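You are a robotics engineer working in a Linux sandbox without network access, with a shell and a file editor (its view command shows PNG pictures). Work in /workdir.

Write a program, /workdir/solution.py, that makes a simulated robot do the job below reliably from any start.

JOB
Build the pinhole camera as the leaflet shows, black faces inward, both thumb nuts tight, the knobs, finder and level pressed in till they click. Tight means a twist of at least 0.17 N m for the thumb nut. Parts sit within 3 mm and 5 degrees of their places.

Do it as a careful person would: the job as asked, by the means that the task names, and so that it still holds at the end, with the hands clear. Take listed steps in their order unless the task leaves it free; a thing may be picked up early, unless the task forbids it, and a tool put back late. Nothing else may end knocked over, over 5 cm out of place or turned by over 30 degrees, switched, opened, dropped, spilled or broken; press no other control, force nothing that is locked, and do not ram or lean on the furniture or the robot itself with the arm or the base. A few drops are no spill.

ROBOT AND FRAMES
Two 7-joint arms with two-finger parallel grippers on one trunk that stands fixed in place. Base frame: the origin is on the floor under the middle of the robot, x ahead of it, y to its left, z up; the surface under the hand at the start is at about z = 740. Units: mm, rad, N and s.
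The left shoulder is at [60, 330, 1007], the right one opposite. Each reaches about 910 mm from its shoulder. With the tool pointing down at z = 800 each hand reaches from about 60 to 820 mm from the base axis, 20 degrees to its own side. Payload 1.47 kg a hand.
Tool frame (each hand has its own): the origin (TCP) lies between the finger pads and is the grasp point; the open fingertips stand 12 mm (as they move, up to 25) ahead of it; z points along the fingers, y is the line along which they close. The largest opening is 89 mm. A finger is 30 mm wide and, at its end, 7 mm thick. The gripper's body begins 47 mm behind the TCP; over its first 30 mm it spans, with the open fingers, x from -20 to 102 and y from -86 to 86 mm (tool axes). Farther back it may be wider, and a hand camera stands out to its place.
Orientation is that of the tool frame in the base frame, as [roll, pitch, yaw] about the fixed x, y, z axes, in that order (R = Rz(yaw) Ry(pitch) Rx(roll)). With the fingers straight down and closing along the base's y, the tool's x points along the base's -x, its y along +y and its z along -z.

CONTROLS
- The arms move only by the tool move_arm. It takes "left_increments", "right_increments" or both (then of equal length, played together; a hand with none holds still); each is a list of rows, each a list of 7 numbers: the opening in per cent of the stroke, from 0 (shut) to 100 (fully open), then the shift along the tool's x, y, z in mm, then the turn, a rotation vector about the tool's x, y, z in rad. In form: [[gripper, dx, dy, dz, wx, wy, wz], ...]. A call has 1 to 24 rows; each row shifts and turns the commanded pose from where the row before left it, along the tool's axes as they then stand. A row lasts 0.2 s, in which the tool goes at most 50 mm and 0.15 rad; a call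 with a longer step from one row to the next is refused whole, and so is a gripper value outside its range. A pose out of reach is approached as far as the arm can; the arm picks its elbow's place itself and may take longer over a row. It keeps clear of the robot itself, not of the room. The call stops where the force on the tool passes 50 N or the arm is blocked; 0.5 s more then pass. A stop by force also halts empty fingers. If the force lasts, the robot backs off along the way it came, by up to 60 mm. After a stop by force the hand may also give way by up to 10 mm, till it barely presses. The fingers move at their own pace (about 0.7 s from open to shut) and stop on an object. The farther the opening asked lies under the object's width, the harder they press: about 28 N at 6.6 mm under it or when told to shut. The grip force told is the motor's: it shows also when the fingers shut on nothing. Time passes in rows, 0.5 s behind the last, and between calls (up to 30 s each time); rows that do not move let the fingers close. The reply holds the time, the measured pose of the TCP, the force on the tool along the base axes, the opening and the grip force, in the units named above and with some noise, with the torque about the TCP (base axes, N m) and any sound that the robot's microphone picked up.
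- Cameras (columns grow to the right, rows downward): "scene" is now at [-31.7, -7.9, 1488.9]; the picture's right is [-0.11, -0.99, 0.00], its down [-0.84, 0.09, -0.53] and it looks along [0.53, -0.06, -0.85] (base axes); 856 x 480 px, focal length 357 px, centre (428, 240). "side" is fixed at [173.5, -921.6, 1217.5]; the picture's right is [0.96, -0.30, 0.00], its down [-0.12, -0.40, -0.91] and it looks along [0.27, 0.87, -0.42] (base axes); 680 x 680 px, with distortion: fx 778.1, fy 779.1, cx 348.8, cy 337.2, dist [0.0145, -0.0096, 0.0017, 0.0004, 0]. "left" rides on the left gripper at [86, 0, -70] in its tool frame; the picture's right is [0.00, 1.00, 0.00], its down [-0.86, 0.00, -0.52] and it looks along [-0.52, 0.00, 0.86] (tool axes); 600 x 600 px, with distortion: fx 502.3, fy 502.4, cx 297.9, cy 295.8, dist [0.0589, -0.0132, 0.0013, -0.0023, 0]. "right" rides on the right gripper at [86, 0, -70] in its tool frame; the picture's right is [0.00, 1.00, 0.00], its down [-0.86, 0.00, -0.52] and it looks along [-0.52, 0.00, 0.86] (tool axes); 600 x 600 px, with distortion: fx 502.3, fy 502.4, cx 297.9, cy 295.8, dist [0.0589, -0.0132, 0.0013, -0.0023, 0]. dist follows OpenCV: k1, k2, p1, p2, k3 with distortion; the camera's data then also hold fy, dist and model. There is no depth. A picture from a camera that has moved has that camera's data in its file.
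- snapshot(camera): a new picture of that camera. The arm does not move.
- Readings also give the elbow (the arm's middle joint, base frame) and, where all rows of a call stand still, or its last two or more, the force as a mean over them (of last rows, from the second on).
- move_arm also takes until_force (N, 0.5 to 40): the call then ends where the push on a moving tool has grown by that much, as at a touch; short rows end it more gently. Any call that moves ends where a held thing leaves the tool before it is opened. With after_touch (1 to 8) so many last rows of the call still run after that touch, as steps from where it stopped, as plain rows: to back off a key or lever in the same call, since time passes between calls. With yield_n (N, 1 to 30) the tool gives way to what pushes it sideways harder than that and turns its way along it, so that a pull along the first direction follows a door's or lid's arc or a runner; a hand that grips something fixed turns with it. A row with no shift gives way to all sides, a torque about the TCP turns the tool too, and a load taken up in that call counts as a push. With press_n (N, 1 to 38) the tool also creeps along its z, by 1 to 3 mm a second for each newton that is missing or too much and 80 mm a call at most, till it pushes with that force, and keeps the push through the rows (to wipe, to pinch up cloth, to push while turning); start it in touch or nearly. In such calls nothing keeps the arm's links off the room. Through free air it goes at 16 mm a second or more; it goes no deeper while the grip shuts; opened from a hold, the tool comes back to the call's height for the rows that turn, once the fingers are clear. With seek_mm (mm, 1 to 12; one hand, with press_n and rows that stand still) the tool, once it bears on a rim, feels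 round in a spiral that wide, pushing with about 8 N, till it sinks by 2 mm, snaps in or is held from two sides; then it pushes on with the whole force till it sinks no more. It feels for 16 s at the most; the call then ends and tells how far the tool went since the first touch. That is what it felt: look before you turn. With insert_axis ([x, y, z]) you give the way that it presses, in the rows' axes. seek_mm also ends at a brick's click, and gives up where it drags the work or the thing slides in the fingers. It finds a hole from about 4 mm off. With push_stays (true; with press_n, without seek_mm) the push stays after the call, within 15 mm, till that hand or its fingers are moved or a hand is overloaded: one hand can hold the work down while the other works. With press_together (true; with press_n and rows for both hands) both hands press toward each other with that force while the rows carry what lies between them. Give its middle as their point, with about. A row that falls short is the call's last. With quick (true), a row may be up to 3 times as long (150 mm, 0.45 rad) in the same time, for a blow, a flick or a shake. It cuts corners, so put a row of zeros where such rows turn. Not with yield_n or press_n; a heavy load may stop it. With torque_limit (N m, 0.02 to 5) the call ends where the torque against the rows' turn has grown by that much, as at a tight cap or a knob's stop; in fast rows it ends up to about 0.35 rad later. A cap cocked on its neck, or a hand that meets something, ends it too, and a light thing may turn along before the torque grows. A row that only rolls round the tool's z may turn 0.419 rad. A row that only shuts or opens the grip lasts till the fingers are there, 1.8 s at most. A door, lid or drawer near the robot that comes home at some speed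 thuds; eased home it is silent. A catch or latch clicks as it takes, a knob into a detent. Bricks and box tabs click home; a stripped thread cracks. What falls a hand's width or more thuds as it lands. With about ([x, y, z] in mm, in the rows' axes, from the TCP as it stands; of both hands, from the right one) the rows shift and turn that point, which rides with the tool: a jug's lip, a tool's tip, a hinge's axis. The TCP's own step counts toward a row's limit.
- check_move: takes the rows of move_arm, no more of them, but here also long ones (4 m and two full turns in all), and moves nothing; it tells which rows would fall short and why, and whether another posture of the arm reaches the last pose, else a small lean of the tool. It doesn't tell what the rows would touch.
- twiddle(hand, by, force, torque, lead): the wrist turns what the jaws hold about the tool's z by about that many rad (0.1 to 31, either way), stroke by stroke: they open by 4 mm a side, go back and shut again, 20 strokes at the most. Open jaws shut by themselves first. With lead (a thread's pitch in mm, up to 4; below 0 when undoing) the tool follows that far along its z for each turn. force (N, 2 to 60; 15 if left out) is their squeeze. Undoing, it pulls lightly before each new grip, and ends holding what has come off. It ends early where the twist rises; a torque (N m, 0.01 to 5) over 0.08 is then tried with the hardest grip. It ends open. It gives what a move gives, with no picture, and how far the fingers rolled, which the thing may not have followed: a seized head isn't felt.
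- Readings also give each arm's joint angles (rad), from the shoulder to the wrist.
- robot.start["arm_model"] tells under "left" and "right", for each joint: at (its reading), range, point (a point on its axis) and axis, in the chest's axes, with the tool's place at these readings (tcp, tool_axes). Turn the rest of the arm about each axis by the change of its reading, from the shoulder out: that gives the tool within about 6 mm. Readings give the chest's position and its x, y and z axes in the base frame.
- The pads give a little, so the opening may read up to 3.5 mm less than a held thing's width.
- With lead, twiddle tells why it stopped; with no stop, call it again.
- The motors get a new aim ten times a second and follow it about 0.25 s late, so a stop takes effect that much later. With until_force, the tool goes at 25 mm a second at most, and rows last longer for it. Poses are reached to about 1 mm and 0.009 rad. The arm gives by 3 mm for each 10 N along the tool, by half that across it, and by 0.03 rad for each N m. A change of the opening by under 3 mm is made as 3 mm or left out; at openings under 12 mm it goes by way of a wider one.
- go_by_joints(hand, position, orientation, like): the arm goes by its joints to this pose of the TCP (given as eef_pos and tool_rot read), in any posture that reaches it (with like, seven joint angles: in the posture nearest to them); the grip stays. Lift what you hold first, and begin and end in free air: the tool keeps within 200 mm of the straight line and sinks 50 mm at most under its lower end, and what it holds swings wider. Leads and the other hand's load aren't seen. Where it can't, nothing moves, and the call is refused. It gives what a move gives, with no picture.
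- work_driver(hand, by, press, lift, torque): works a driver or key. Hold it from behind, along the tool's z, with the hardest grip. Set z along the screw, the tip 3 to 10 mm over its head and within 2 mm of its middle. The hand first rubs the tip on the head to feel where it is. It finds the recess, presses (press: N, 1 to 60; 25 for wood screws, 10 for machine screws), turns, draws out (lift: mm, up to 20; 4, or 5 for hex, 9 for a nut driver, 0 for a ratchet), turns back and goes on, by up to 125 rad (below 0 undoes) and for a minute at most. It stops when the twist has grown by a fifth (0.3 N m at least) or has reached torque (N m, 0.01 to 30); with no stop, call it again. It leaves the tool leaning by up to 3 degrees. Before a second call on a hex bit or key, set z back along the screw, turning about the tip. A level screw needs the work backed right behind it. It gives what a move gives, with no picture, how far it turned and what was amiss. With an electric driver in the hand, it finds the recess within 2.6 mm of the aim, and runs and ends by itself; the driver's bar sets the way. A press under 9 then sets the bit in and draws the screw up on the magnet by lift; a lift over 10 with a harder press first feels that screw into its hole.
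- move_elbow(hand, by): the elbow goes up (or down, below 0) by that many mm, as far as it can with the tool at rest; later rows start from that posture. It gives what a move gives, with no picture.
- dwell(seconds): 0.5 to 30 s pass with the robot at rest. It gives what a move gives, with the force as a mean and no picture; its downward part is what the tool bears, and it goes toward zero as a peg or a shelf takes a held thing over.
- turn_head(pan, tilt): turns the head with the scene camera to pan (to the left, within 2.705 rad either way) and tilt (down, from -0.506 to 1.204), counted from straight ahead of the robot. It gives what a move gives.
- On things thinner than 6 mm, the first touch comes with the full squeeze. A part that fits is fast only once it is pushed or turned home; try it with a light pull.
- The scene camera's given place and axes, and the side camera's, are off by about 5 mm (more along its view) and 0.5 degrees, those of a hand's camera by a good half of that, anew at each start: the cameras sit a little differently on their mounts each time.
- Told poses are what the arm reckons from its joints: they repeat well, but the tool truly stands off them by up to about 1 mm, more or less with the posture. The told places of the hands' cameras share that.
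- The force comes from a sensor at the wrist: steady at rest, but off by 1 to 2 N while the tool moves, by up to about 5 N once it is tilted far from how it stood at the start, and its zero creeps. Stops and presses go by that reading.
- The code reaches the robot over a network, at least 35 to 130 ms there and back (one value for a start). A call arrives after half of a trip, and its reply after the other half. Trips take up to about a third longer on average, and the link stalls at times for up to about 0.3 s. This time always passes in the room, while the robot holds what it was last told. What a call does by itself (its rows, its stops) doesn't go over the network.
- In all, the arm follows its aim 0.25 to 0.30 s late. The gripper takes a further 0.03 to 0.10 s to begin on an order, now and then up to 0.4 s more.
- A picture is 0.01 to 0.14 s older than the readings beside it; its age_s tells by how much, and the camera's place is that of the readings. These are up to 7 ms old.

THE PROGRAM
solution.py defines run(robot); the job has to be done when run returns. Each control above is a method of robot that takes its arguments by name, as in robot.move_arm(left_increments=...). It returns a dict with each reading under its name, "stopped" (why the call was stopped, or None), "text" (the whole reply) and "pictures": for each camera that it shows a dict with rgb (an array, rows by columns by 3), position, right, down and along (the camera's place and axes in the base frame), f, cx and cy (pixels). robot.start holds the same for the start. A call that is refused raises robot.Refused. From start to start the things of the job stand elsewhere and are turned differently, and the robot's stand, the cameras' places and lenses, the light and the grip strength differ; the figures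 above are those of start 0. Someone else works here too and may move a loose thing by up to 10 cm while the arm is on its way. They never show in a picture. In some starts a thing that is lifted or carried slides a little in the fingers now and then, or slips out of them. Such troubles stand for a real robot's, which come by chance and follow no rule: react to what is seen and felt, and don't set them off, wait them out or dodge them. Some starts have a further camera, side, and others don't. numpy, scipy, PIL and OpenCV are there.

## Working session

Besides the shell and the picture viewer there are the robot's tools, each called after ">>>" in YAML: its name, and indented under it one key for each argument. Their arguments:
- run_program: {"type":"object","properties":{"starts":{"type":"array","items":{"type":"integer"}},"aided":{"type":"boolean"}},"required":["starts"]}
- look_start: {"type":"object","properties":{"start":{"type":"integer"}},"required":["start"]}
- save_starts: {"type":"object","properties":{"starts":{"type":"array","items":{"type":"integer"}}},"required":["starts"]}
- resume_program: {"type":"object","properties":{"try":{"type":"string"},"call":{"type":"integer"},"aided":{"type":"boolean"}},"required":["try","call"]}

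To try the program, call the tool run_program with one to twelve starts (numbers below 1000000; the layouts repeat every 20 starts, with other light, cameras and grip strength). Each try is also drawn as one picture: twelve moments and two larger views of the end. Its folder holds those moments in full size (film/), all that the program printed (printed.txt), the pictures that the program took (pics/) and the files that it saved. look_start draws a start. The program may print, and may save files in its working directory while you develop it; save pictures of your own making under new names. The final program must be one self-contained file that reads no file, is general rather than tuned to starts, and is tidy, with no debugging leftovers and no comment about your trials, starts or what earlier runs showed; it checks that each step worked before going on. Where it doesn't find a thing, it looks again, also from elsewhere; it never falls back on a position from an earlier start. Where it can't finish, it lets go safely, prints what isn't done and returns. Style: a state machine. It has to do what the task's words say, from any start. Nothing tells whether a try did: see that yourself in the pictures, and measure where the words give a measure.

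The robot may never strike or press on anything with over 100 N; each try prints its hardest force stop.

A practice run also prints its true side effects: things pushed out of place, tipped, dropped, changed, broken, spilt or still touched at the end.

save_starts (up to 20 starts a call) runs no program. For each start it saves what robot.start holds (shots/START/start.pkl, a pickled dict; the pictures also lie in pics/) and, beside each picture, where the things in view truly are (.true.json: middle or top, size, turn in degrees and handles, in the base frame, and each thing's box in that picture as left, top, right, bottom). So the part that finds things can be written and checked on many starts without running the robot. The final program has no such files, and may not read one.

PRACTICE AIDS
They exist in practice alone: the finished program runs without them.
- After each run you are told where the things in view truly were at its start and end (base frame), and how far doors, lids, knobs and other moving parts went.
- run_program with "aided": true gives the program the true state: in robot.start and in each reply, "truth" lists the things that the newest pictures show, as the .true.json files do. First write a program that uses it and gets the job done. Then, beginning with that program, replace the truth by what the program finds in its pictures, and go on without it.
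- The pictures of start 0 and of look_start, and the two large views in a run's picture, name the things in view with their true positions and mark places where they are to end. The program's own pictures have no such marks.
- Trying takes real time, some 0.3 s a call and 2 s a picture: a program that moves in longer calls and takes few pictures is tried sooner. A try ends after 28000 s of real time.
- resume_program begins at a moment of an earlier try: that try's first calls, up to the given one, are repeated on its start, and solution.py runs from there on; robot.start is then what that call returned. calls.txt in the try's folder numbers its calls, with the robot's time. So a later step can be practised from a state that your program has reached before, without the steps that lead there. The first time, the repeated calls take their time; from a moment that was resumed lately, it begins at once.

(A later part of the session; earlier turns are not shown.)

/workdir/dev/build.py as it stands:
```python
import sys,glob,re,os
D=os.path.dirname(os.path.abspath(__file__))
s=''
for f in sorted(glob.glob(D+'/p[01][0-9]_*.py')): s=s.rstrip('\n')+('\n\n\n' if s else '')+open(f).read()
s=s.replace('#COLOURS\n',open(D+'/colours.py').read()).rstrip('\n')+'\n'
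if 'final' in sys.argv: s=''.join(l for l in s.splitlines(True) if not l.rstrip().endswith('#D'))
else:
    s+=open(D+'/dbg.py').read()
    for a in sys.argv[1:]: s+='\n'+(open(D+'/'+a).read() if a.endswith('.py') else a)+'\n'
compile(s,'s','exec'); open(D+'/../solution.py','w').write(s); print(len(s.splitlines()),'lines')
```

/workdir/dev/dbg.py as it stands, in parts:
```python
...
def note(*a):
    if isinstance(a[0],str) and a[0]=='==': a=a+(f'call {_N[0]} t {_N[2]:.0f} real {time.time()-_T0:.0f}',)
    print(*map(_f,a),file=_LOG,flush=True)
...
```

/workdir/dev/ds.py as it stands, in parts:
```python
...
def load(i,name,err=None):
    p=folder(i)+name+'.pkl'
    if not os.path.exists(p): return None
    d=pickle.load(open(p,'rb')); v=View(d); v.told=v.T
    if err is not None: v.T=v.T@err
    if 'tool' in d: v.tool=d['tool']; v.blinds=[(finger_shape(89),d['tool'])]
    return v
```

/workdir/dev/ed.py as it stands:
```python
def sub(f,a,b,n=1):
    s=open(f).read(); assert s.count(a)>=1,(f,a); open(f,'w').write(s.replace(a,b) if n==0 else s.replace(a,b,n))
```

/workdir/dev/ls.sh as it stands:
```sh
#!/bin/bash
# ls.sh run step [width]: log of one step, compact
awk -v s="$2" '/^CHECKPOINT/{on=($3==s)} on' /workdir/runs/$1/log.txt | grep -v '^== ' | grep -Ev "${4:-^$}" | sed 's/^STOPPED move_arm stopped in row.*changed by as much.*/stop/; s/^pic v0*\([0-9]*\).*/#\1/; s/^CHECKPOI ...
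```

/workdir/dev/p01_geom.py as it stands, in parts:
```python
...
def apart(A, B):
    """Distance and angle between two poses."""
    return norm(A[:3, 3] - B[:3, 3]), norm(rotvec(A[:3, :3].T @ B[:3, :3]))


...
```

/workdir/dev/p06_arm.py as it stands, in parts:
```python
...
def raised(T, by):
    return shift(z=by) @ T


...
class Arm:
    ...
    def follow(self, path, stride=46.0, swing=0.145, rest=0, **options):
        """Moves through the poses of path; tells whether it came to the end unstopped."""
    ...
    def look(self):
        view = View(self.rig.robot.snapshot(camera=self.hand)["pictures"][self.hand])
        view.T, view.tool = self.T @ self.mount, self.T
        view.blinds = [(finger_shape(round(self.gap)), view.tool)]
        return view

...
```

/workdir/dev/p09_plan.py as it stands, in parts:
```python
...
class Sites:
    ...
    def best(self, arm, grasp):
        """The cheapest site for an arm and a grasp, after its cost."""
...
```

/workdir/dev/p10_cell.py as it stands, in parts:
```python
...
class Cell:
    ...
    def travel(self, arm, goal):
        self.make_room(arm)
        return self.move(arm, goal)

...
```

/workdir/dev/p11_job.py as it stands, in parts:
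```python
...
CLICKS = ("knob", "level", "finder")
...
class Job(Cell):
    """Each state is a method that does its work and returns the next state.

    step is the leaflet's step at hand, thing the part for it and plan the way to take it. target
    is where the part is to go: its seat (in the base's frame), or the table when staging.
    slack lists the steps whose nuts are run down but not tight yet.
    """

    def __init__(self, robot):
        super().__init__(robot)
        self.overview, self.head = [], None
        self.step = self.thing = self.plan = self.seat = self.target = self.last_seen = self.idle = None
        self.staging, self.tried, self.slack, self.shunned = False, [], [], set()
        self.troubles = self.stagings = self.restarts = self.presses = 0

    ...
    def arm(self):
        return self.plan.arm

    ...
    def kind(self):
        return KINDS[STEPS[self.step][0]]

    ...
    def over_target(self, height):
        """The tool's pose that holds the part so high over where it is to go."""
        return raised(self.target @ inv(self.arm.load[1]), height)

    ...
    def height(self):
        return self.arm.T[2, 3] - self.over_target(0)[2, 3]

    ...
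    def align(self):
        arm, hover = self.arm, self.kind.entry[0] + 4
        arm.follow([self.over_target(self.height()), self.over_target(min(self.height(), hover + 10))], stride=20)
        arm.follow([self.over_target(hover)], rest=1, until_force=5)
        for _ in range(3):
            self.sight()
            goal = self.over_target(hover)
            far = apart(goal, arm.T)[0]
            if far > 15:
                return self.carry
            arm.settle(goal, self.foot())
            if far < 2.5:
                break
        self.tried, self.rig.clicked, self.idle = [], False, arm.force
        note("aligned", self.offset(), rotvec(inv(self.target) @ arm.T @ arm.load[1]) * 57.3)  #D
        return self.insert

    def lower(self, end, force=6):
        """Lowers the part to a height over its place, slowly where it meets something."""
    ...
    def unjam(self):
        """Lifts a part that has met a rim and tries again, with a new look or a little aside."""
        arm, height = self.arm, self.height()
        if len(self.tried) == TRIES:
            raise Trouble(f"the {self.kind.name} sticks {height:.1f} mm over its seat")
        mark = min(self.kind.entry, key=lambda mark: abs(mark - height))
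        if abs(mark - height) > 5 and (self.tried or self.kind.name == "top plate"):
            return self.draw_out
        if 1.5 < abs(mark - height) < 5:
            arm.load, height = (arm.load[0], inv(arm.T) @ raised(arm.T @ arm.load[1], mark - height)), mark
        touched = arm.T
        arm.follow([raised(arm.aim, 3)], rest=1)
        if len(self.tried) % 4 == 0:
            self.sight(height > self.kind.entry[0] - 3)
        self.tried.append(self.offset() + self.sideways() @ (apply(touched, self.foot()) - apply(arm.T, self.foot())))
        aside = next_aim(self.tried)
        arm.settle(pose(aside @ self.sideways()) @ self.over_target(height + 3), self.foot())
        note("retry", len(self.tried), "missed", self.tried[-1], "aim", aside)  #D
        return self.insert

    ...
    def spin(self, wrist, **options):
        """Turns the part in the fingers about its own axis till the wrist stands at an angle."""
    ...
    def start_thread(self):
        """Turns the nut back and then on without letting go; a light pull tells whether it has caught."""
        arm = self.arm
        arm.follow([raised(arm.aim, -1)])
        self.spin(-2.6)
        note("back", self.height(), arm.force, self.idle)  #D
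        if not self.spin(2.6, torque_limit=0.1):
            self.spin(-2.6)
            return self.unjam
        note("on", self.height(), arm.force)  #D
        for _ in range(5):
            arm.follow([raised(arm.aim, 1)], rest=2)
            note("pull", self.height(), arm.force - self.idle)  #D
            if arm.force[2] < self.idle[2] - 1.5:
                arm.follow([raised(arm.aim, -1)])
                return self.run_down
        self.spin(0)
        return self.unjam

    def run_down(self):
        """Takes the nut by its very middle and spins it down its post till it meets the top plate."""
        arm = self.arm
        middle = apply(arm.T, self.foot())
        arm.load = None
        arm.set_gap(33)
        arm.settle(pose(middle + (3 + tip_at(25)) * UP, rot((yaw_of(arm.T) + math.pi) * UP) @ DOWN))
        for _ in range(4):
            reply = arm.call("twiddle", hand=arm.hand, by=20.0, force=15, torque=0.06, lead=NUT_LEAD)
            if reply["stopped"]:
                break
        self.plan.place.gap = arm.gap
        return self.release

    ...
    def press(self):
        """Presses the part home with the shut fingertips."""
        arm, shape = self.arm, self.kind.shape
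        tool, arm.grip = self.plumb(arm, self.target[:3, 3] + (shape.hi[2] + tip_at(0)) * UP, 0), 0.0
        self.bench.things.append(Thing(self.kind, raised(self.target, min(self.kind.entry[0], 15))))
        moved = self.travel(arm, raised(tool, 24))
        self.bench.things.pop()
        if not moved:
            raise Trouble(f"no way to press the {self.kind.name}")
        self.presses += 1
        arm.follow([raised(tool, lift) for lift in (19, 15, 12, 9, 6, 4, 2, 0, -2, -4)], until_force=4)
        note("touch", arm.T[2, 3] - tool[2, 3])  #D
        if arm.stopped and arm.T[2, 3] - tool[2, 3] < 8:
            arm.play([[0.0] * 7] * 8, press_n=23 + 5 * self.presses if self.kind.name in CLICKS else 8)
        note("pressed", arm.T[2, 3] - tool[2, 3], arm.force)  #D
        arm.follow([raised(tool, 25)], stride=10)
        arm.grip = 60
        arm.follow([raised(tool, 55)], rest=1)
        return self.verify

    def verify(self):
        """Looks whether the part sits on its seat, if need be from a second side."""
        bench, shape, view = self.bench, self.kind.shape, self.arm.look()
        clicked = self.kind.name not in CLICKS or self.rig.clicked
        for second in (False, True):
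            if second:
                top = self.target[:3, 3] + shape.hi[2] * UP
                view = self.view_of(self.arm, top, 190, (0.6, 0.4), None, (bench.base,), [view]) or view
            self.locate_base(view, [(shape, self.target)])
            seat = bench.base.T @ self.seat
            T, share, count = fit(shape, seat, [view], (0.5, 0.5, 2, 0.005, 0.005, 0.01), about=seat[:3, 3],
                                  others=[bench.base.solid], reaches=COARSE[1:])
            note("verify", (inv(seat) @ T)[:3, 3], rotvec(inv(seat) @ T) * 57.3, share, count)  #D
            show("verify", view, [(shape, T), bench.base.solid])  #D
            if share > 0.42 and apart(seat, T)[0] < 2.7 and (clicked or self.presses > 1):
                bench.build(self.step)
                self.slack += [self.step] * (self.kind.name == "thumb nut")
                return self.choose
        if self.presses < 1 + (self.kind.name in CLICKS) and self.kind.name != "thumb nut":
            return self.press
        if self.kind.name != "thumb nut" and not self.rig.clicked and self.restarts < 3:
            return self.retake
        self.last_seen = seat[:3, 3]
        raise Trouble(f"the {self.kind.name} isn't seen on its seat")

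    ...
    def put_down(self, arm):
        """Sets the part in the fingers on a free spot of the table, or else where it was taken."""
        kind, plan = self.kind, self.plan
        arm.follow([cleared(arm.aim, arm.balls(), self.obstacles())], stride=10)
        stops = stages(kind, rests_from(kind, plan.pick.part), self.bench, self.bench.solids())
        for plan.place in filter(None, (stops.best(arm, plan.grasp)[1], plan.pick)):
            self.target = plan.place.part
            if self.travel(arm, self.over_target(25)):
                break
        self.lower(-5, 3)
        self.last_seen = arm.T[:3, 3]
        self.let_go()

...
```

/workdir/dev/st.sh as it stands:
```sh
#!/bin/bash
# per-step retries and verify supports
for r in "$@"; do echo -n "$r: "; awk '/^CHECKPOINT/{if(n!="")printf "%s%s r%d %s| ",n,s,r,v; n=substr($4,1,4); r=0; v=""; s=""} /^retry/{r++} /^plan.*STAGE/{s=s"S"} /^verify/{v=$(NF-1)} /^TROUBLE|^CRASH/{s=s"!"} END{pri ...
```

View /workdir/v/a.png

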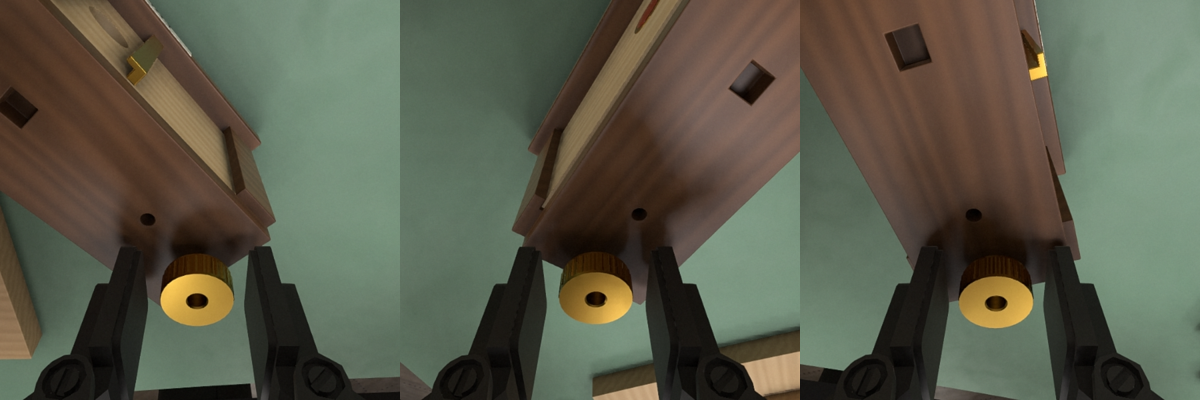

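```bash
cd /workdir/runs/033_start56; python -c "
import json,numpy as np
for n,(u,v) in (('548',(18,108)),('550',(352,83)),('565',(108,47))):
    d=json.load(open(f'pics/{n}_right.json')); u*=1.5; v*=1.5
    r=np.array(d['along'])+np.array(d['right'])*(u-d['cx'])/d['f']+np.array(d['down'])*(v-d['cy'])/d['f']
    p=np.array(d['position']); print(n,p+r*(832-p[2])/r[2])
"
```

```text
548 [602.72276548  10.69644077 832.        ]
550 [604.84501226   4.50344413 832.        ]
565 [601.98609007   8.83362942 832.        ]
```

```bash
cd /workdir/runs; cat 02[2-6]_*/log.txt | awk '/^CHECKPOINT/{n=$4" "$5} /^== /{s=$2} /^SOUND/{print n,"|",s,"|",$3,$4,$5}' | sed 's/ call//' | sort | uniq -c | sort -k2 | head -60; cd ../dev; grep -n "thumb nut\|\"knob\"\|\"level\"\|\"finder\"" p03_parts.py | cut -c1-220
```

```text
      1  | press | snap  
      1 baffle | carry | thud  
      7 finder | press | snap  
      1 front panel | carry | thud  
     16 knob | press | snap  
      9 level | press | snap  
      2 roller | carry | thud  
      2 thumb nut | run_down | thud  
      1 top plate | carry | thud  
      1 top plate | recover | thud  
170:    Kind("thumb nut", Shape([cyl(25, (3.3, 14), "brass"), cyl(14, (0, 3.3), "brass")],
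175:    Kind("knob", Shape([cyl(24.4, (3, 15.8), "grey"), cyl(13.8, (0, 3), "grey"),
181:    Kind("level", Shape([cyl(18, (0, 12.7), "steel"), cyl(4, (-5, 0), "steel")],
186:    Kind("finder", finder_shape(), "green", (BACK, UPRIGHT, RIGHT, OVER, (0, 0.487, 0)), 2, False,
217:    + [("thumb nut", shift(k * 80, 0, LID)) for k in BOTH]
218:    + [("knob", shift(k * 53, 0, LID)) for k in BOTH]
219:    + [("level", shift(27.5, 0, LID)), ("finder", shift(0, 0, LID)), ("shutter", shift(0, -30, DECK))])
```

```bash
cd /workdir/dev; export OMP_NUM_THREADS=1; sed -n 170,174p p03_parts.py; python - <<'E'
from ed import sub
f='p11_job.py'
sub(f,'''        arm.follow([raised(arm.aim, -1)])
        self.spin(-2.6)
        note("back", self.height(), arm.force, self.idle)  #D
        if not self.spin(2.6, torque_limit=0.1):
            self.spin(-2.6)
            return self.unjam
        note("on", self.height(), arm.force)  #D''','''        arm.follow([raised(arm.aim, -1)])
        self.spin(2.6, torque_limit=0.1)
        note("on", self.height(), arm.force, arm.q[6])  #D''')
sub(f,'''Turns the nut back and then on without letting go; a light pull tells whether it has caught.''','''Turns the nut on as far as the wrist goes; a light pull then tells whether it has caught.''')
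sub(f,'''        self.spin(0)
        return self.unjam
''','''        return self.draw_out
''')
sub(f,'''        arm, hover = self.arm, self.kind.entry[0] + 4
''','''        arm, hover = self.arm, self.kind.entry[0] + 4
        if self.kind.name == "thumb nut":
            self.spin(-2.4)
''')
sub(f,'''        self.tried, self.rig.clicked, self.idle = [], False, arm.force
''','''        self.tried, self.idle, self.fast, self.rig.clicked = [], arm.force, False, False
''')
sub(f,'''        self.plan.place.gap = arm.gap
        return self.release''','''        self.plan.place.gap, self.fast = arm.gap, "torque" in (reply["stopped"] or "")
        return self.release''')
sub(f,'''        note("pressed", arm.T[2, 3] - tool[2, 3], arm.force)  #D
''','''        note("pressed", arm.T[2, 3] - tool[2, 3], arm.force)  #D
        self.fast = self.rig.clicked
''')
sub(f,'''        """Looks whether the part sits on its seat, if need be from a second side."""
        bench, shape, view = self.bench, self.kind.shape, self.arm.look()
        clicked = self.kind.name not in CLICKS or self.rig.clicked
''','''        """Looks whether the part sits on its seat, if need be from a second side."""
        bench, shape, view = self.bench, self.kind.shape, self.arm.look()
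        pressed = self.kind.name not in CLICKS or self.presses > 1
''')
sub(f,'''            if share > 0.42 and apart(seat, T)[0] < 2.7 and (clicked or self.presses > 1):''','''            if self.fast or pressed and share > 0.42 and apart(seat, T)[0] < 2.7:''')
sub(f,'''        if self.kind.name != "thumb nut" and not self.rig.clicked and self.restarts < 3:''','''        if self.kind.name != "thumb nut" and self.restarts < 3:''')
sub(f,'''        self.staging, self.tried, self.slack, self.shunned = False, [], [], set()
''','''        self.staging = self.fast = False
        self.tried, self.slack, self.shunned = [], [], set()
''')
sub(f,'''    slack lists the steps whose nuts are run down but not tight yet.
''','''    fast tells that the part was heard or felt to go home, and slack lists the steps whose nuts
    are run down but not tight yet.
''')
sub(f,'''        for plan.place in filter(None, (stops.best(arm, plan.grasp)[1], plan.pick)):
            self.target = plan.place.part
            if self.travel(arm, self.over_target(25)):
                break
        self.lower(-5, 3)
''','''        with contextlib.suppress(Trouble):
            for plan.place in filter(None, (stops.best(arm, plan.grasp)[1], plan.pick)):
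                self.target = plan.place.part
                if self.travel(arm, self.over_target(25)):
                    break
        if arm.load:
            self.lower(-5, 3)
''')
E
cat p00_head.py; cat p07_route.py
```

```text
    Kind("thumb nut", Shape([cyl(25, (3.3, 14), "brass"), cyl(14, (0, 3.3), "brass")],
                            [hole(0, 0, 14, 7), hole(0, 0, 0, 7)], step=1.2), "brass",
         (UPRIGHT, (0, 0.85, 0), RIGHT, OVER), 0, False,
         [Jaw(1, 25, [(-1, 1, 3.3, 14)], grid((-4, -2, 0, 3, 6), (2, 5, 8, 11, 14)))],
         (POST - LID,), 0, stands=(UPRIGHT, RIGHT)),
"""Builds the pinhole camera kit with two arms.

Parts are found by fitting their solid models to the edges in the hand cameras' pictures. Each
part is measured again in the fingers, set on its place under force control and checked. A
state machine walks through the leaflet's steps. Units: mm, rad, N; poses are 4 x 4 matrices.
"""
import functools
import itertools
import math

import cv2
import numpy as np
from scipy.spatial import cKDTree
from scipy.spatial.transform import Rotation

cv2.setNumThreads(1)

TABLE = 740.0
HANDS = ("left", "right")
UP = np.array([0.0, 0.0, 1.0])


# ---------------------------------------------------------------- free space

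class Obstacles:
    """Solids (shape, pose), with a box about each for a quick first test."""

    def __init__(self, solids):
        self.solids = list(solids)
        self.middles = np.array([apply(T, shape.middle) for shape, T in self.solids]).reshape(-1, 3)
        self.halves = np.array([np.abs(T[:3, :3]) @ (shape.hi - shape.middle)
                                for shape, T in self.solids]).reshape(-1, 3)

    def room(self, points, radii, enough=20.0):
        """The least room between balls and the solids, counted up to enough."""
        lo, hi = (points - radii[:, None]).min(0) - enough, (points + radii[:, None]).max(0) + enough
        least = enough
        for k in np.flatnonzero(((self.middles + self.halves > lo) & (self.middles - self.halves < hi)).all(1)):
            shape, T = self.solids[k]
            local = (points - T[:3, 3]) @ T[:3, :3]
            x, y, z = (np.abs(local - shape.middle) - (shape.hi - shape.middle)).T
            near = np.maximum(np.maximum(x, y), z) - radii < least
            if near.any():
                least = min(least, float((shape.distance(local[near]) - radii[near]).min()))
        return least


def swept(poses, points, radii):
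    """Balls of the tool frame at each of the poses."""
    return np.vstack([apply(T, points) for T in poses]), np.tile(radii, len(poses))


def is_free(poses, balls, obstacles, margin=14.0):
    points, radii = swept(poses, *balls)
    return (points[:, 2] - radii).min() >= TABLE + margin and obstacles.room(points, radii, margin) >= margin


def cleared(T, balls, obstacles):
    """A pose raised till the hand is well clear of everything."""
    for lift in range(0, 250, 10):
        if is_free([raised(T, lift)], balls, obstacles, 15.0):
            return raised(T, lift)
    return raised(T, 150)


def swing(chain, start, q0, goal):
    """Poses from start to goal that turn the tool as the joints can, and the joints' last angles."""
    Q, strain = chain.solve([goal], q0)
    if not np.isfinite(strain[0]):
        Q = chain.solve([goal], chain.at)[0]
    count = int(max(apart(start, goal)[0] / 70, np.abs(Q[0] - q0).max() / 0.35)) + 1
    shares = np.arange(1, count)[:, None] / count
    turns = chain.forward(q0 + shares * (Q[0] - q0))[0][:, :3, :3]
    places = start[:3, 3] + shares * (goal - start)[:3, 3]
    return [start] + [pose(p, R) for p, R in zip(places, turns)] + [goal], Q[0]


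def routes(arm, goal, obstacles):
    """Paths up, across and down to goal that keep clear of obstacles, the lowest first."""
    balls = arm.balls()
    start, end = (cleared(T, balls, obstacles) for T in (arm.aim, goal))
    straight = swing(arm.chain, start, arm.q, end)[0]
    arch = np.sin(np.linspace(0, math.pi, len(straight)))
    for pull, lift in sorted(itertools.product((0, 120), range(0, 300, 20)), key=sum):
        level = min(start[2, 3], end[2, 3]) + lift
        path = [shift(-pull * share, 0, max(level - T[2, 3], 0)) @ T for share, T in zip(arch, straight)]
        if is_free(path[:1] + [T for A, B in zip(path, path[1:]) for T in between(A, B, 3)], balls, obstacles):
            yield path + [goal]
```

```bash
cd /workdir/dev; export OMP_NUM_THREADS=1; sed -i 's/^import functools/import contextlib\nimport functools/' p00_head.py; awk '/^CHECKPOINT/{exit} 1' /workdir/runs/032_start56/log.txt | grep -v '^== ' | sed 's/^STOPPED move_arm stopped in row.*changed by as much.*/stop/; s/^pic v0*\([0-9]*\).*/#\1/' | grep -Ev '^(load|loose|lead)' | cut -c1-120 | tr '\n' '|' | cut -c1-4000; echo; python build.py "RESUME='/workdir/runs/032_start56/ck12.pkl'"
```

```text
told apart (9.61 -3.62) -0.04 0.00|inspect top plate moved [0.3 -0.2 0.1] 0.23 zz 1.00 merit 1.60 0.86 0.74 -0.48|#1|plan top plate  right 3.10 tip [0.0 0.0 -4.0] tilts 0.18 0.00 gap 72 early 8.00|approach top plate moved [0.3 -1.9 0.1] 0.43 zz 1.00 merit 1.09 0.87 0.50 0.06|#2|gap 56.00 56 [-0.2 -0.1 -0.1]|#3|#4|SLID|base [0.0 0.0 0.0] 0.00 0.00 0|base moved? [0.0 0.0 0.0] (0.00 0)|base [0.1 -1.0 0.0] -0.40 0.43 16.93|base moved? [0.2 -1.1 0.0] (0.46 18.29)|base [1.8 -0.9 0.0] 0.31 0.31 16.30|base moved? [2.1 -1.0 -0.0] (0.34 21.90)|base [-1.0 -0.4 0.0] 0.23 0.32 10.25|base moved? [-1.1 -0.5 0.0] (0.32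 9.81)|base [1.6 -0.9 0.0] -0.03 0.75 45.60|#5|#6|base [0.0 0.0 0.0] 0.00 0.00 0|base moved? [0.0 0.0 0.0] (0.00 0)|#7|aligned [-0.0 0.3] [0.1 -0.3 -0.1]|stop|lowered 19.58 [-0.4 0.5] [-0.7 -0.6 0.1]|#8|#9|SLID|base [0.0 0.0 0.0] 0.00 0.00 0|base moved? [0.0 0.0 0.0] (0.00 0)|base [-1.3 -0.2 0.0] -0.80 0.38 19.28|base moved? [-0.7 2.5 0.0] (0.42 34.40)|#10|#11|retry 1 missed [2.0 1.7] aim [0.0 0.0]|stop|lowered 19.32 [-0.9 0.7] [-0.1 -0.6 0.3]|retry 2 missed [-0.9 0.7] aim [0.0 0.0]|stop|lowered 17.20 [-0.5 0.5] [0.0 -0.1 0.3]|retry 3 missed [-0.5 0.5] aim [0.2 0.0]|stop|lowered 17.20 [-0.3 0.5] [-0.3 -0.4 0.3]|retry 4 missed [-0.3 0.5] aim [0.2 -0.2]|stop|lowered 17.00 [-0.7 0.1] [-0.5 -0.5 0.2]|#12|#13||base [0.0 0.0 0.0] 0.00 0.00 0|base moved? [0.0 0.0 0.0] (0.00 0)|base [-0.1 -0.0 0.0] -0.00 0.42 35.17|base moved? [-0.1 -0.0 0.0] (0.42 35.14)|#14|#15|retry 5 missed [-0.8 0.4] aim [0.2 -0.2]|stop|lowered 16.83 [0.8 0.6] [-0.7 -1.0 0.0]|retry 6 missed [0.8 0.6] aim [0.2 -0.2]|stop|lowered 16.73 [0.5 -0.0] [-0.4 -0.7 0.2]|retry 7 missed [0.5 -0.0] aim [-0.2 -0.5]|stop|lowered 17.13 [-0.8 -0.3] [-0.1 -0.5 0.5]|retry 8 missed [-0.8 -0.3] aim [0.0 -0.5]|stop|lowered 16.93 [0.4 0.8] [-0.3 -1.0 0.3]|#16|#17||base [0.0 0.0 0.0] 0.00 0.00 0|base moved? [0.0 0.0 0.0] (0.00 0)|base [0.1 -0.2 0.0] -0.03 0.41 33.98|base moved? [0.1 -0.2 0.0] (0.42 34.33)|#18|#19|retry 9 missed [0.1 1.1] aim [0.0 -0.5]|lowered 7.94 [0.4 -0.1] [-0.4 -1.0 -0.8]|base [-0.5 -0.9 0.0] -0.63 0.40 6.32|base moved? [-0.8 -2.1 0.0] (0.48 8.58)|verify [0.7 -0.8 2.6] [0.1 0.2 -0.6] 0.86 89.21|#20|base [-0.9 0.2 0.0] -0.80 0.61 70.76|verify [0.9 -0.2 2.0] [0.2 -0.2 0.3] 0.94 141.48|#21|

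2842 lines
```

>>> resume_program:
  try: "032_start56"
  call: 460

```text
start 56: the program ran to its end; ended at 2204 s after 992 calls; force stops 0; side effects: none; picture: runs/034_start56/film.png
truly, at the start (base frame, mm): camera base middle [527.0, -121.0, 790.0], turned -100.0 degrees; end block middle [733.0, 171.0, 775.0], turned 102.0 degrees; light baffle middle [451.0, 337.0, 778.0], turned -7.0 degrees; film roller middle [480.0, -410.0, 790.0], turned -90.0 degrees; end block middle [751.0, -394.0, 775.0], turned -123.0 degrees; light baffle middle [441.0, 258.0, 778.0], turned -7.0 degrees; film roller middle [480.0, -470.0, 790.0], turned -90.0 degrees; film roll middle [471.0, 28.0, 772.0], turned 36.0 degrees; empty spool middle [428.0, 148.0, 794.0], turned -97.0 degrees; front panel middle [630.0, 45.0, 775.0], turned -179.0 degrees; window panel middle [599.0, 274.0, 779.0], turned -97.0 degrees; pinhole plate middle [507.0, 139.0, 778.0], turned -97.0 degrees; sliding shutter middle [581.0, 130.0, 792.0], turned -97.0 degrees; top plate middle [622.0, -375.0, 772.0], turned -90.0 degrees; thumb nut middle [403.0, -301.0, 747.0], turned 36.0 degrees; thumb nut middle [351.0, -170.0, 747.0], turned 97.0 degrees
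truly, at the end (base frame, mm): camera base middle [518.0, -121.0, 790.0], turned -108.0 degrees; end block middle [543.0, -45.0, 789.0], turned 72.0 degrees; light baffle middle [502.0, -148.0, 788.0], turned -108.0 degrees; film roller middle [542.0, -96.0, 786.0], turned -71.0 degrees; end block middle [492.0, -197.0, 789.0], turned -109.0 degrees; light baffle middle [521.0, -90.0, 788.0], turned -108.0 degrees; film roller middle [523.0, -155.0, 786.0], turned -48.0 degrees; film roll middle [534.0, -71.0, 786.0], turned -78.0 degrees; empty spool middle [501.0, -171.0, 786.0], turned -125.0 degrees; front panel middle [494.0, -114.0, 789.0], turned -108.0 degrees; window panel middle [541.0, -129.0, 789.0], turned 71.0 degrees; sliding shutter middle [489.0, -113.0, 802.0], turned -108.0 degrees; top plate middle [517.0, -121.0, 828.0], turned -109.0 degrees; thumb nut middle [492.0, -197.0, 839.0], turned 139.0 degrees; thumb nut middle [543.0, -45.0, 839.0], turned -43.0 degrees; winding knob middle [500.0, -171.0, 832.0], turned -126.0 degrees
approach: the level isn't seen before the fingers
inspect: the level isn't where it was seen
approach: the level isn't seen before the fingers
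approach: the level isn't seen before the fingers
unjam: the level sticks 4.6 mm over its seat
unjam: the finder sticks 4.9 mm over its seat
unjam: the finder sticks 4.9 mm over its seat
search: no finder is found
search: no finder is found
unjam: the finder sticks 5.5 mm over its seat
search: no finder is found
search: no finder is found
The camera is built.
```

```bash
cd /workdir/dev; ./st.sh 034_start56; grep -aE "^(on|pull|TEXT|STOPPED twiddle|held down|CHECK)" /workdir/runs/034_start56/log.txt | cut -c1-90 | tr '\n' '|'; echo; echo; ./ls.sh 034_start56 16 130 '^(load|loose|lead)' | cut -c1-6000
```

```text
034_start56: thum r0 0.76| knob r0 | knob r0 | knob r0 0.72| knobS r4 0.79| leve!!!!! r12 0.69| findS!!!!!!! r36 0.79| shut r0 0.76
on 5.68 [0.6 2.9 -0.1] 2.28|pull 5.48 [0.9 2.8 -0.9]|pull 6.38 [0.0 1.2 -2.6]|TEXT {'fingers rolled': 16.232, 'strokes': 6}|TEXT {'fingers rolled': 15.708, 'strokes': 6}|STOPPED twiddle the twist at the wrist rose to the torque asked for|TEXT {'fingers rolled': 0.698, 'strokes': 2}|CHECKPOINT step 13 thumb nut call 82|on 4.69 [0.1 0.5 -3.0] 2.24|pull 5.19 [0.0 0.4 -3.1]|TEXT {'fingers rolled': 16.406, 'strokes': 6}|TEXT {'fingers rolled': 15.708, 'strokes': 6}|STOPPED twiddle the twist at the wrist rose to the torque asked for|TEXT {'fingers rolled': 0.559, 'strokes': 2}|CHECKPOINT step 14 knob call 126|held down right 34.38 [-0.1 0.5 2.0] [-4.1 -4.3 9.4]|STOPPED twiddle the twist at the wrist rose to the torque asked for|TEXT {'right_still pressing with': 10, 'fingers rolled': 0.646, 'strokes': 2}|CHECKPOINT step 14 knob call 143|held down left 34.38 [0.7 -1.6 1.2] [-1.4 4.7 8.8]|STOPPED twiddle the twist at the wrist rose to the torque asked for|TEXT {'left_still pressing with': 10, 'fingers rolled': 0.367, 'strokes': 2}|CHECKPOINT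 step 14 knob call 157|CHECKPOINT step 15 knob call 208|CHECKPOINT step 16 level call 290|CHECKPOINT step 17 finder call 468|CHECKPOINT step 18 shutter call 962|

CK step 16 level call 290|leaning 0.59 0.72 (7.59 0.15)|inspect level moved [1.8 -1.1 7.1] 11.48 zz 1.00 merit 1.36 0.64 0.72 -0.92|#41|leaning 0.37 0.71 (3.73 0.53)|inspect level moved [1.7 0.4 3.2] 36.24 zz 1.00 merit 1.32 0.61 0.71 -0.43|#42|plan level  right 3.32 tip [3.0 0.0 1.5] tilts 0.26 0.00 gap 34 early 1.00|approach level NOT FOUND [-5.0 -8.9 0.0] 1.87 zz 1.00 merit -0.71 -0.86 0.15 -0.83|#43|TROUBLE approach the level isn't seen before the fingers|leaning 0.18 0.24 (1.94 0.04)|told apart (1.90 2.87) 0.02 180.59|inspect level NOT FOUND [-18.8 -11.7 -3.1] 126.44 zz -0.00 merit -0.70 -0.90 0.20 -0.73|#44|leaning 0.18 0.21 (1.28 0.06)|told apart (1.10 5.87) -0.02 302.35|inspect level NOT FOUND [-19.1 -12.3 -3.1] 125.34 zz -0.00 merit -0.75 -0.91 0.16 -0.73|#45|TROUBLE inspect the level isn't where it was seen|seek level [712.9 -314.7 748.4] 0.81 1.29 0.63 0.69|#46|leaning 0.61 0.71 (9.54 0.23)|inspect level moved [-1.6 -1.5 0.0] 20.13 zz 0.81 merit 1.18 0.57 0.61 -0.67|#47|leaning 0.45 0.54 (1.77 0.21)|inspect level moved [-0.8 0.4 0.0] 0.15 zz 0.81 merit 0.91 0.51 0.45 -0.30|#48|plan level  right 5.55 tip [10.5 0.0 6.2] tilts 5.50 30.00 gap 34 early 1.00|approach level NOT FOUND [-0.6 1.1 0.0] 1.24 zz 0.81 merit 0.81 0.28 0.52 -0.49|#49|TROUBLE approach the level isn't seen before the fingers|leaning 0.59 0.63 (18.86 0.44)|inspect level moved [-0.5 -1.9 -0.0] 19.43 zz 0.81 merit 1.22 0.63 0.59 -0.79|#50|leaning 0.47 0.47 (2.55 0.25)|inspect level moved [0.4 0.2 0.0] 2.81 zz 0.81 merit 0.96 0.56 0.47 -0.29|#51|plan level  right 5.46 tip [10.5 0.0 6.2] tilts 5.49 30.00 gap 34 early 1.00|approach level NOT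 FOUND [-0.7 0.9 0.0] 1.57 zz 0.81 merit 0.83 0.31 0.52 -0.52|#52|TROUBLE approach the level isn't seen before the fingers|leaning 0.61 0.70 (19.09 0.26)|inspect level moved [-0.2 0.3 0.0] 2.49 zz 0.81 merit 1.18 0.57 0.61 -0.48|#53|leaning 0.48 0.61 (1.58 0.09)|inspect level moved [0.7 -0.3 0.9] 4.51 zz 0.85 merit 1.20 0.59 0.61 -0.56|#54|plan level  right 5.34 tip [10.5 0.0 6.2] tilts 1.36 30.00 gap 34 early 1.00|approach level moved [-0.3 0.3 0.0] 0.08 zz 0.85 merit 0.92 0.33 0.58 -0.53|#55|gap 18.80 18 [-0.4 -0.4 -0.1]|#56|#57|SLID|base [-0.2 -1.5 0.0] -0.22 0.55 58.44|base moved? [-0.2 -1.6 0.0] (0.54 55.64)|host [-0.0 -0.1 0.0] -0.07 0.67|#58|base [-0.4 0.1 0.0] -0.06 0.59 59.21|host [0.1 -0.0 0.0] -0.04 0.61|#59|aligned [0.2 0.2] [0.3 -0.2 0.1]|stop|lowered 6.17 [0.3 0.3] [0.0 -2.1 1.3]|base [0.1 -0.1 0.0] 0.05 0.60 61.83|host [0.1 -0.0 0.0] -0.03 0.65|#60|retry 1 missed [0.2 0.1] aim [-0.5 0.0]|stop|lowered 6.27 [-0.6 0.3] [0.1 -2.1 1.3]|retry 2 missed [-0.6 0.3] aim [-0.2 -0.5]|stop|lowered 6.17 [-0.1 -0.9] [-0.2 -2.4 1.7]|retry 3 missed [-0.1 -0.9] aim [0.8 0.0]|stop|lowered 6.17 [0.5 0.0] [0.0 -1.7 1.2]|retry 4 missed [0.5 0.0] aim [-0.8 -0.2]|stop|lowered 6.27 [-0.2 -0.1] [-0.1 -2.1 1.3]|base [0.3 0.3 0.0] -0.07 0.58 57.36|host [0.1 -0.0 0.0] -0.05 0.61|#61|retry 5 missed [0.1 -0.2] aim [-1.0 -0.2]|stop|lowered 6.29 [-0.4 -0.5] [-0.2 -2.1 1.3]|retry 6 missed [-0.4 -0.5] aim [1.2 0.0]|stop|lowered 4.39 [2.1 -0.4] [-0.2 -2.2 0.7]|retry 7 missed [2.1 -0.4] aim [1.2 0.0]|stop|lowered 6.19 [0.9 0.1] [-0.2 -1.7 1.2]|retry 8 missed [0.9 0.1] aim [-1.2 -0.2]|stop|lowered 6.49 [-0.9 -0.5] [-0.3 -1.9 1.2]|base [0.1 0.2 0.0] 0.10 0.59 59.63|host [0.2 -0.0 0.0] -0.04 0.62|#62|retry 9 missed [-0.8 -0.6] aim [-1.5 0.0]|stop|lowered 6.50 [-1.2 0.4] [0.0 -1.9 1.2]|retry 10 missed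 [-1.2 0.4] aim [0.2 0.8]|stop|lowered 4.80 [0.3 0.7] [-0.2 -2.1 1.0]|retry 11 missed [0.3 0.7] aim [1.0 -0.8]|stop|lowered 4.70 [1.2 -1.5] [0.1 -2.2 1.4]|retry 12 missed [1.2 -1.5] aim [1.0 -0.8]|stop|lowered 4.60 [0.8 -0.5] [-0.1 -2.0 1.3]|TROUBLE unjam the level sticks 4.6 mm over its seat|stop|lowered 2.34 [-1.1 -0.2] [0.1 -0.2 -0.3]|base [0.6 -0.5 0.0] 0.02 0.66 79.42|#63|seek level [461.6 22.9 748.4] 0.81 1.16 0.56 0.60|#64|leaning 0.59 0.59 (18.80 0.36)|inspect level moved [-1.3 0.7 0.0] 7.39 zz 0.81 merit 1.14 0.56 0.59 -0.64|#65|leaning 0.52 0.62 (0.82 0.15)|inspect level moved [-1.0 1.0 0.1] 6.09 zz 0.81 merit 1.11 0.59 0.52 -0.45|#66|plan level  left 4.76 tip [-4.0 0.0 2.0] tilts 35.42 0.00 gap 34 early 1.00|approach level moved [-1.8 0.5 0.0] 0.66 zz 0.82 merit 1.13 0.51 0.62 -0.62|#67|gap 18.80 18 [-0.5 0.0 -0.2]|base [-1.9 1.1 0.0] -0.05 0.65 50.26|host [-0.3 -0.2 0.0] -0.12 0.78|#68|base [0.3 -0.2 -0.0] 0.16 0.61 50.97|host [-0.4 -0.0 0.0] -0.04 0.72|#69|aligned [-0.3 -0.1] [-0.2 0.1 -0.1]|lowered 1.20 [0.8 -0.2] [-1.1 -2.6 0.7]|stop|touch -0.03|SOUND heard snap|pressed -1.23 [-7.0 9.4 27.6]|base [-0.2 0.3 0.0] -0.20 0.75 221.11|verify [-0.0 0.7 0.4] [-0.2 0.1 -0.0] 0.69 14.42|#70|
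```

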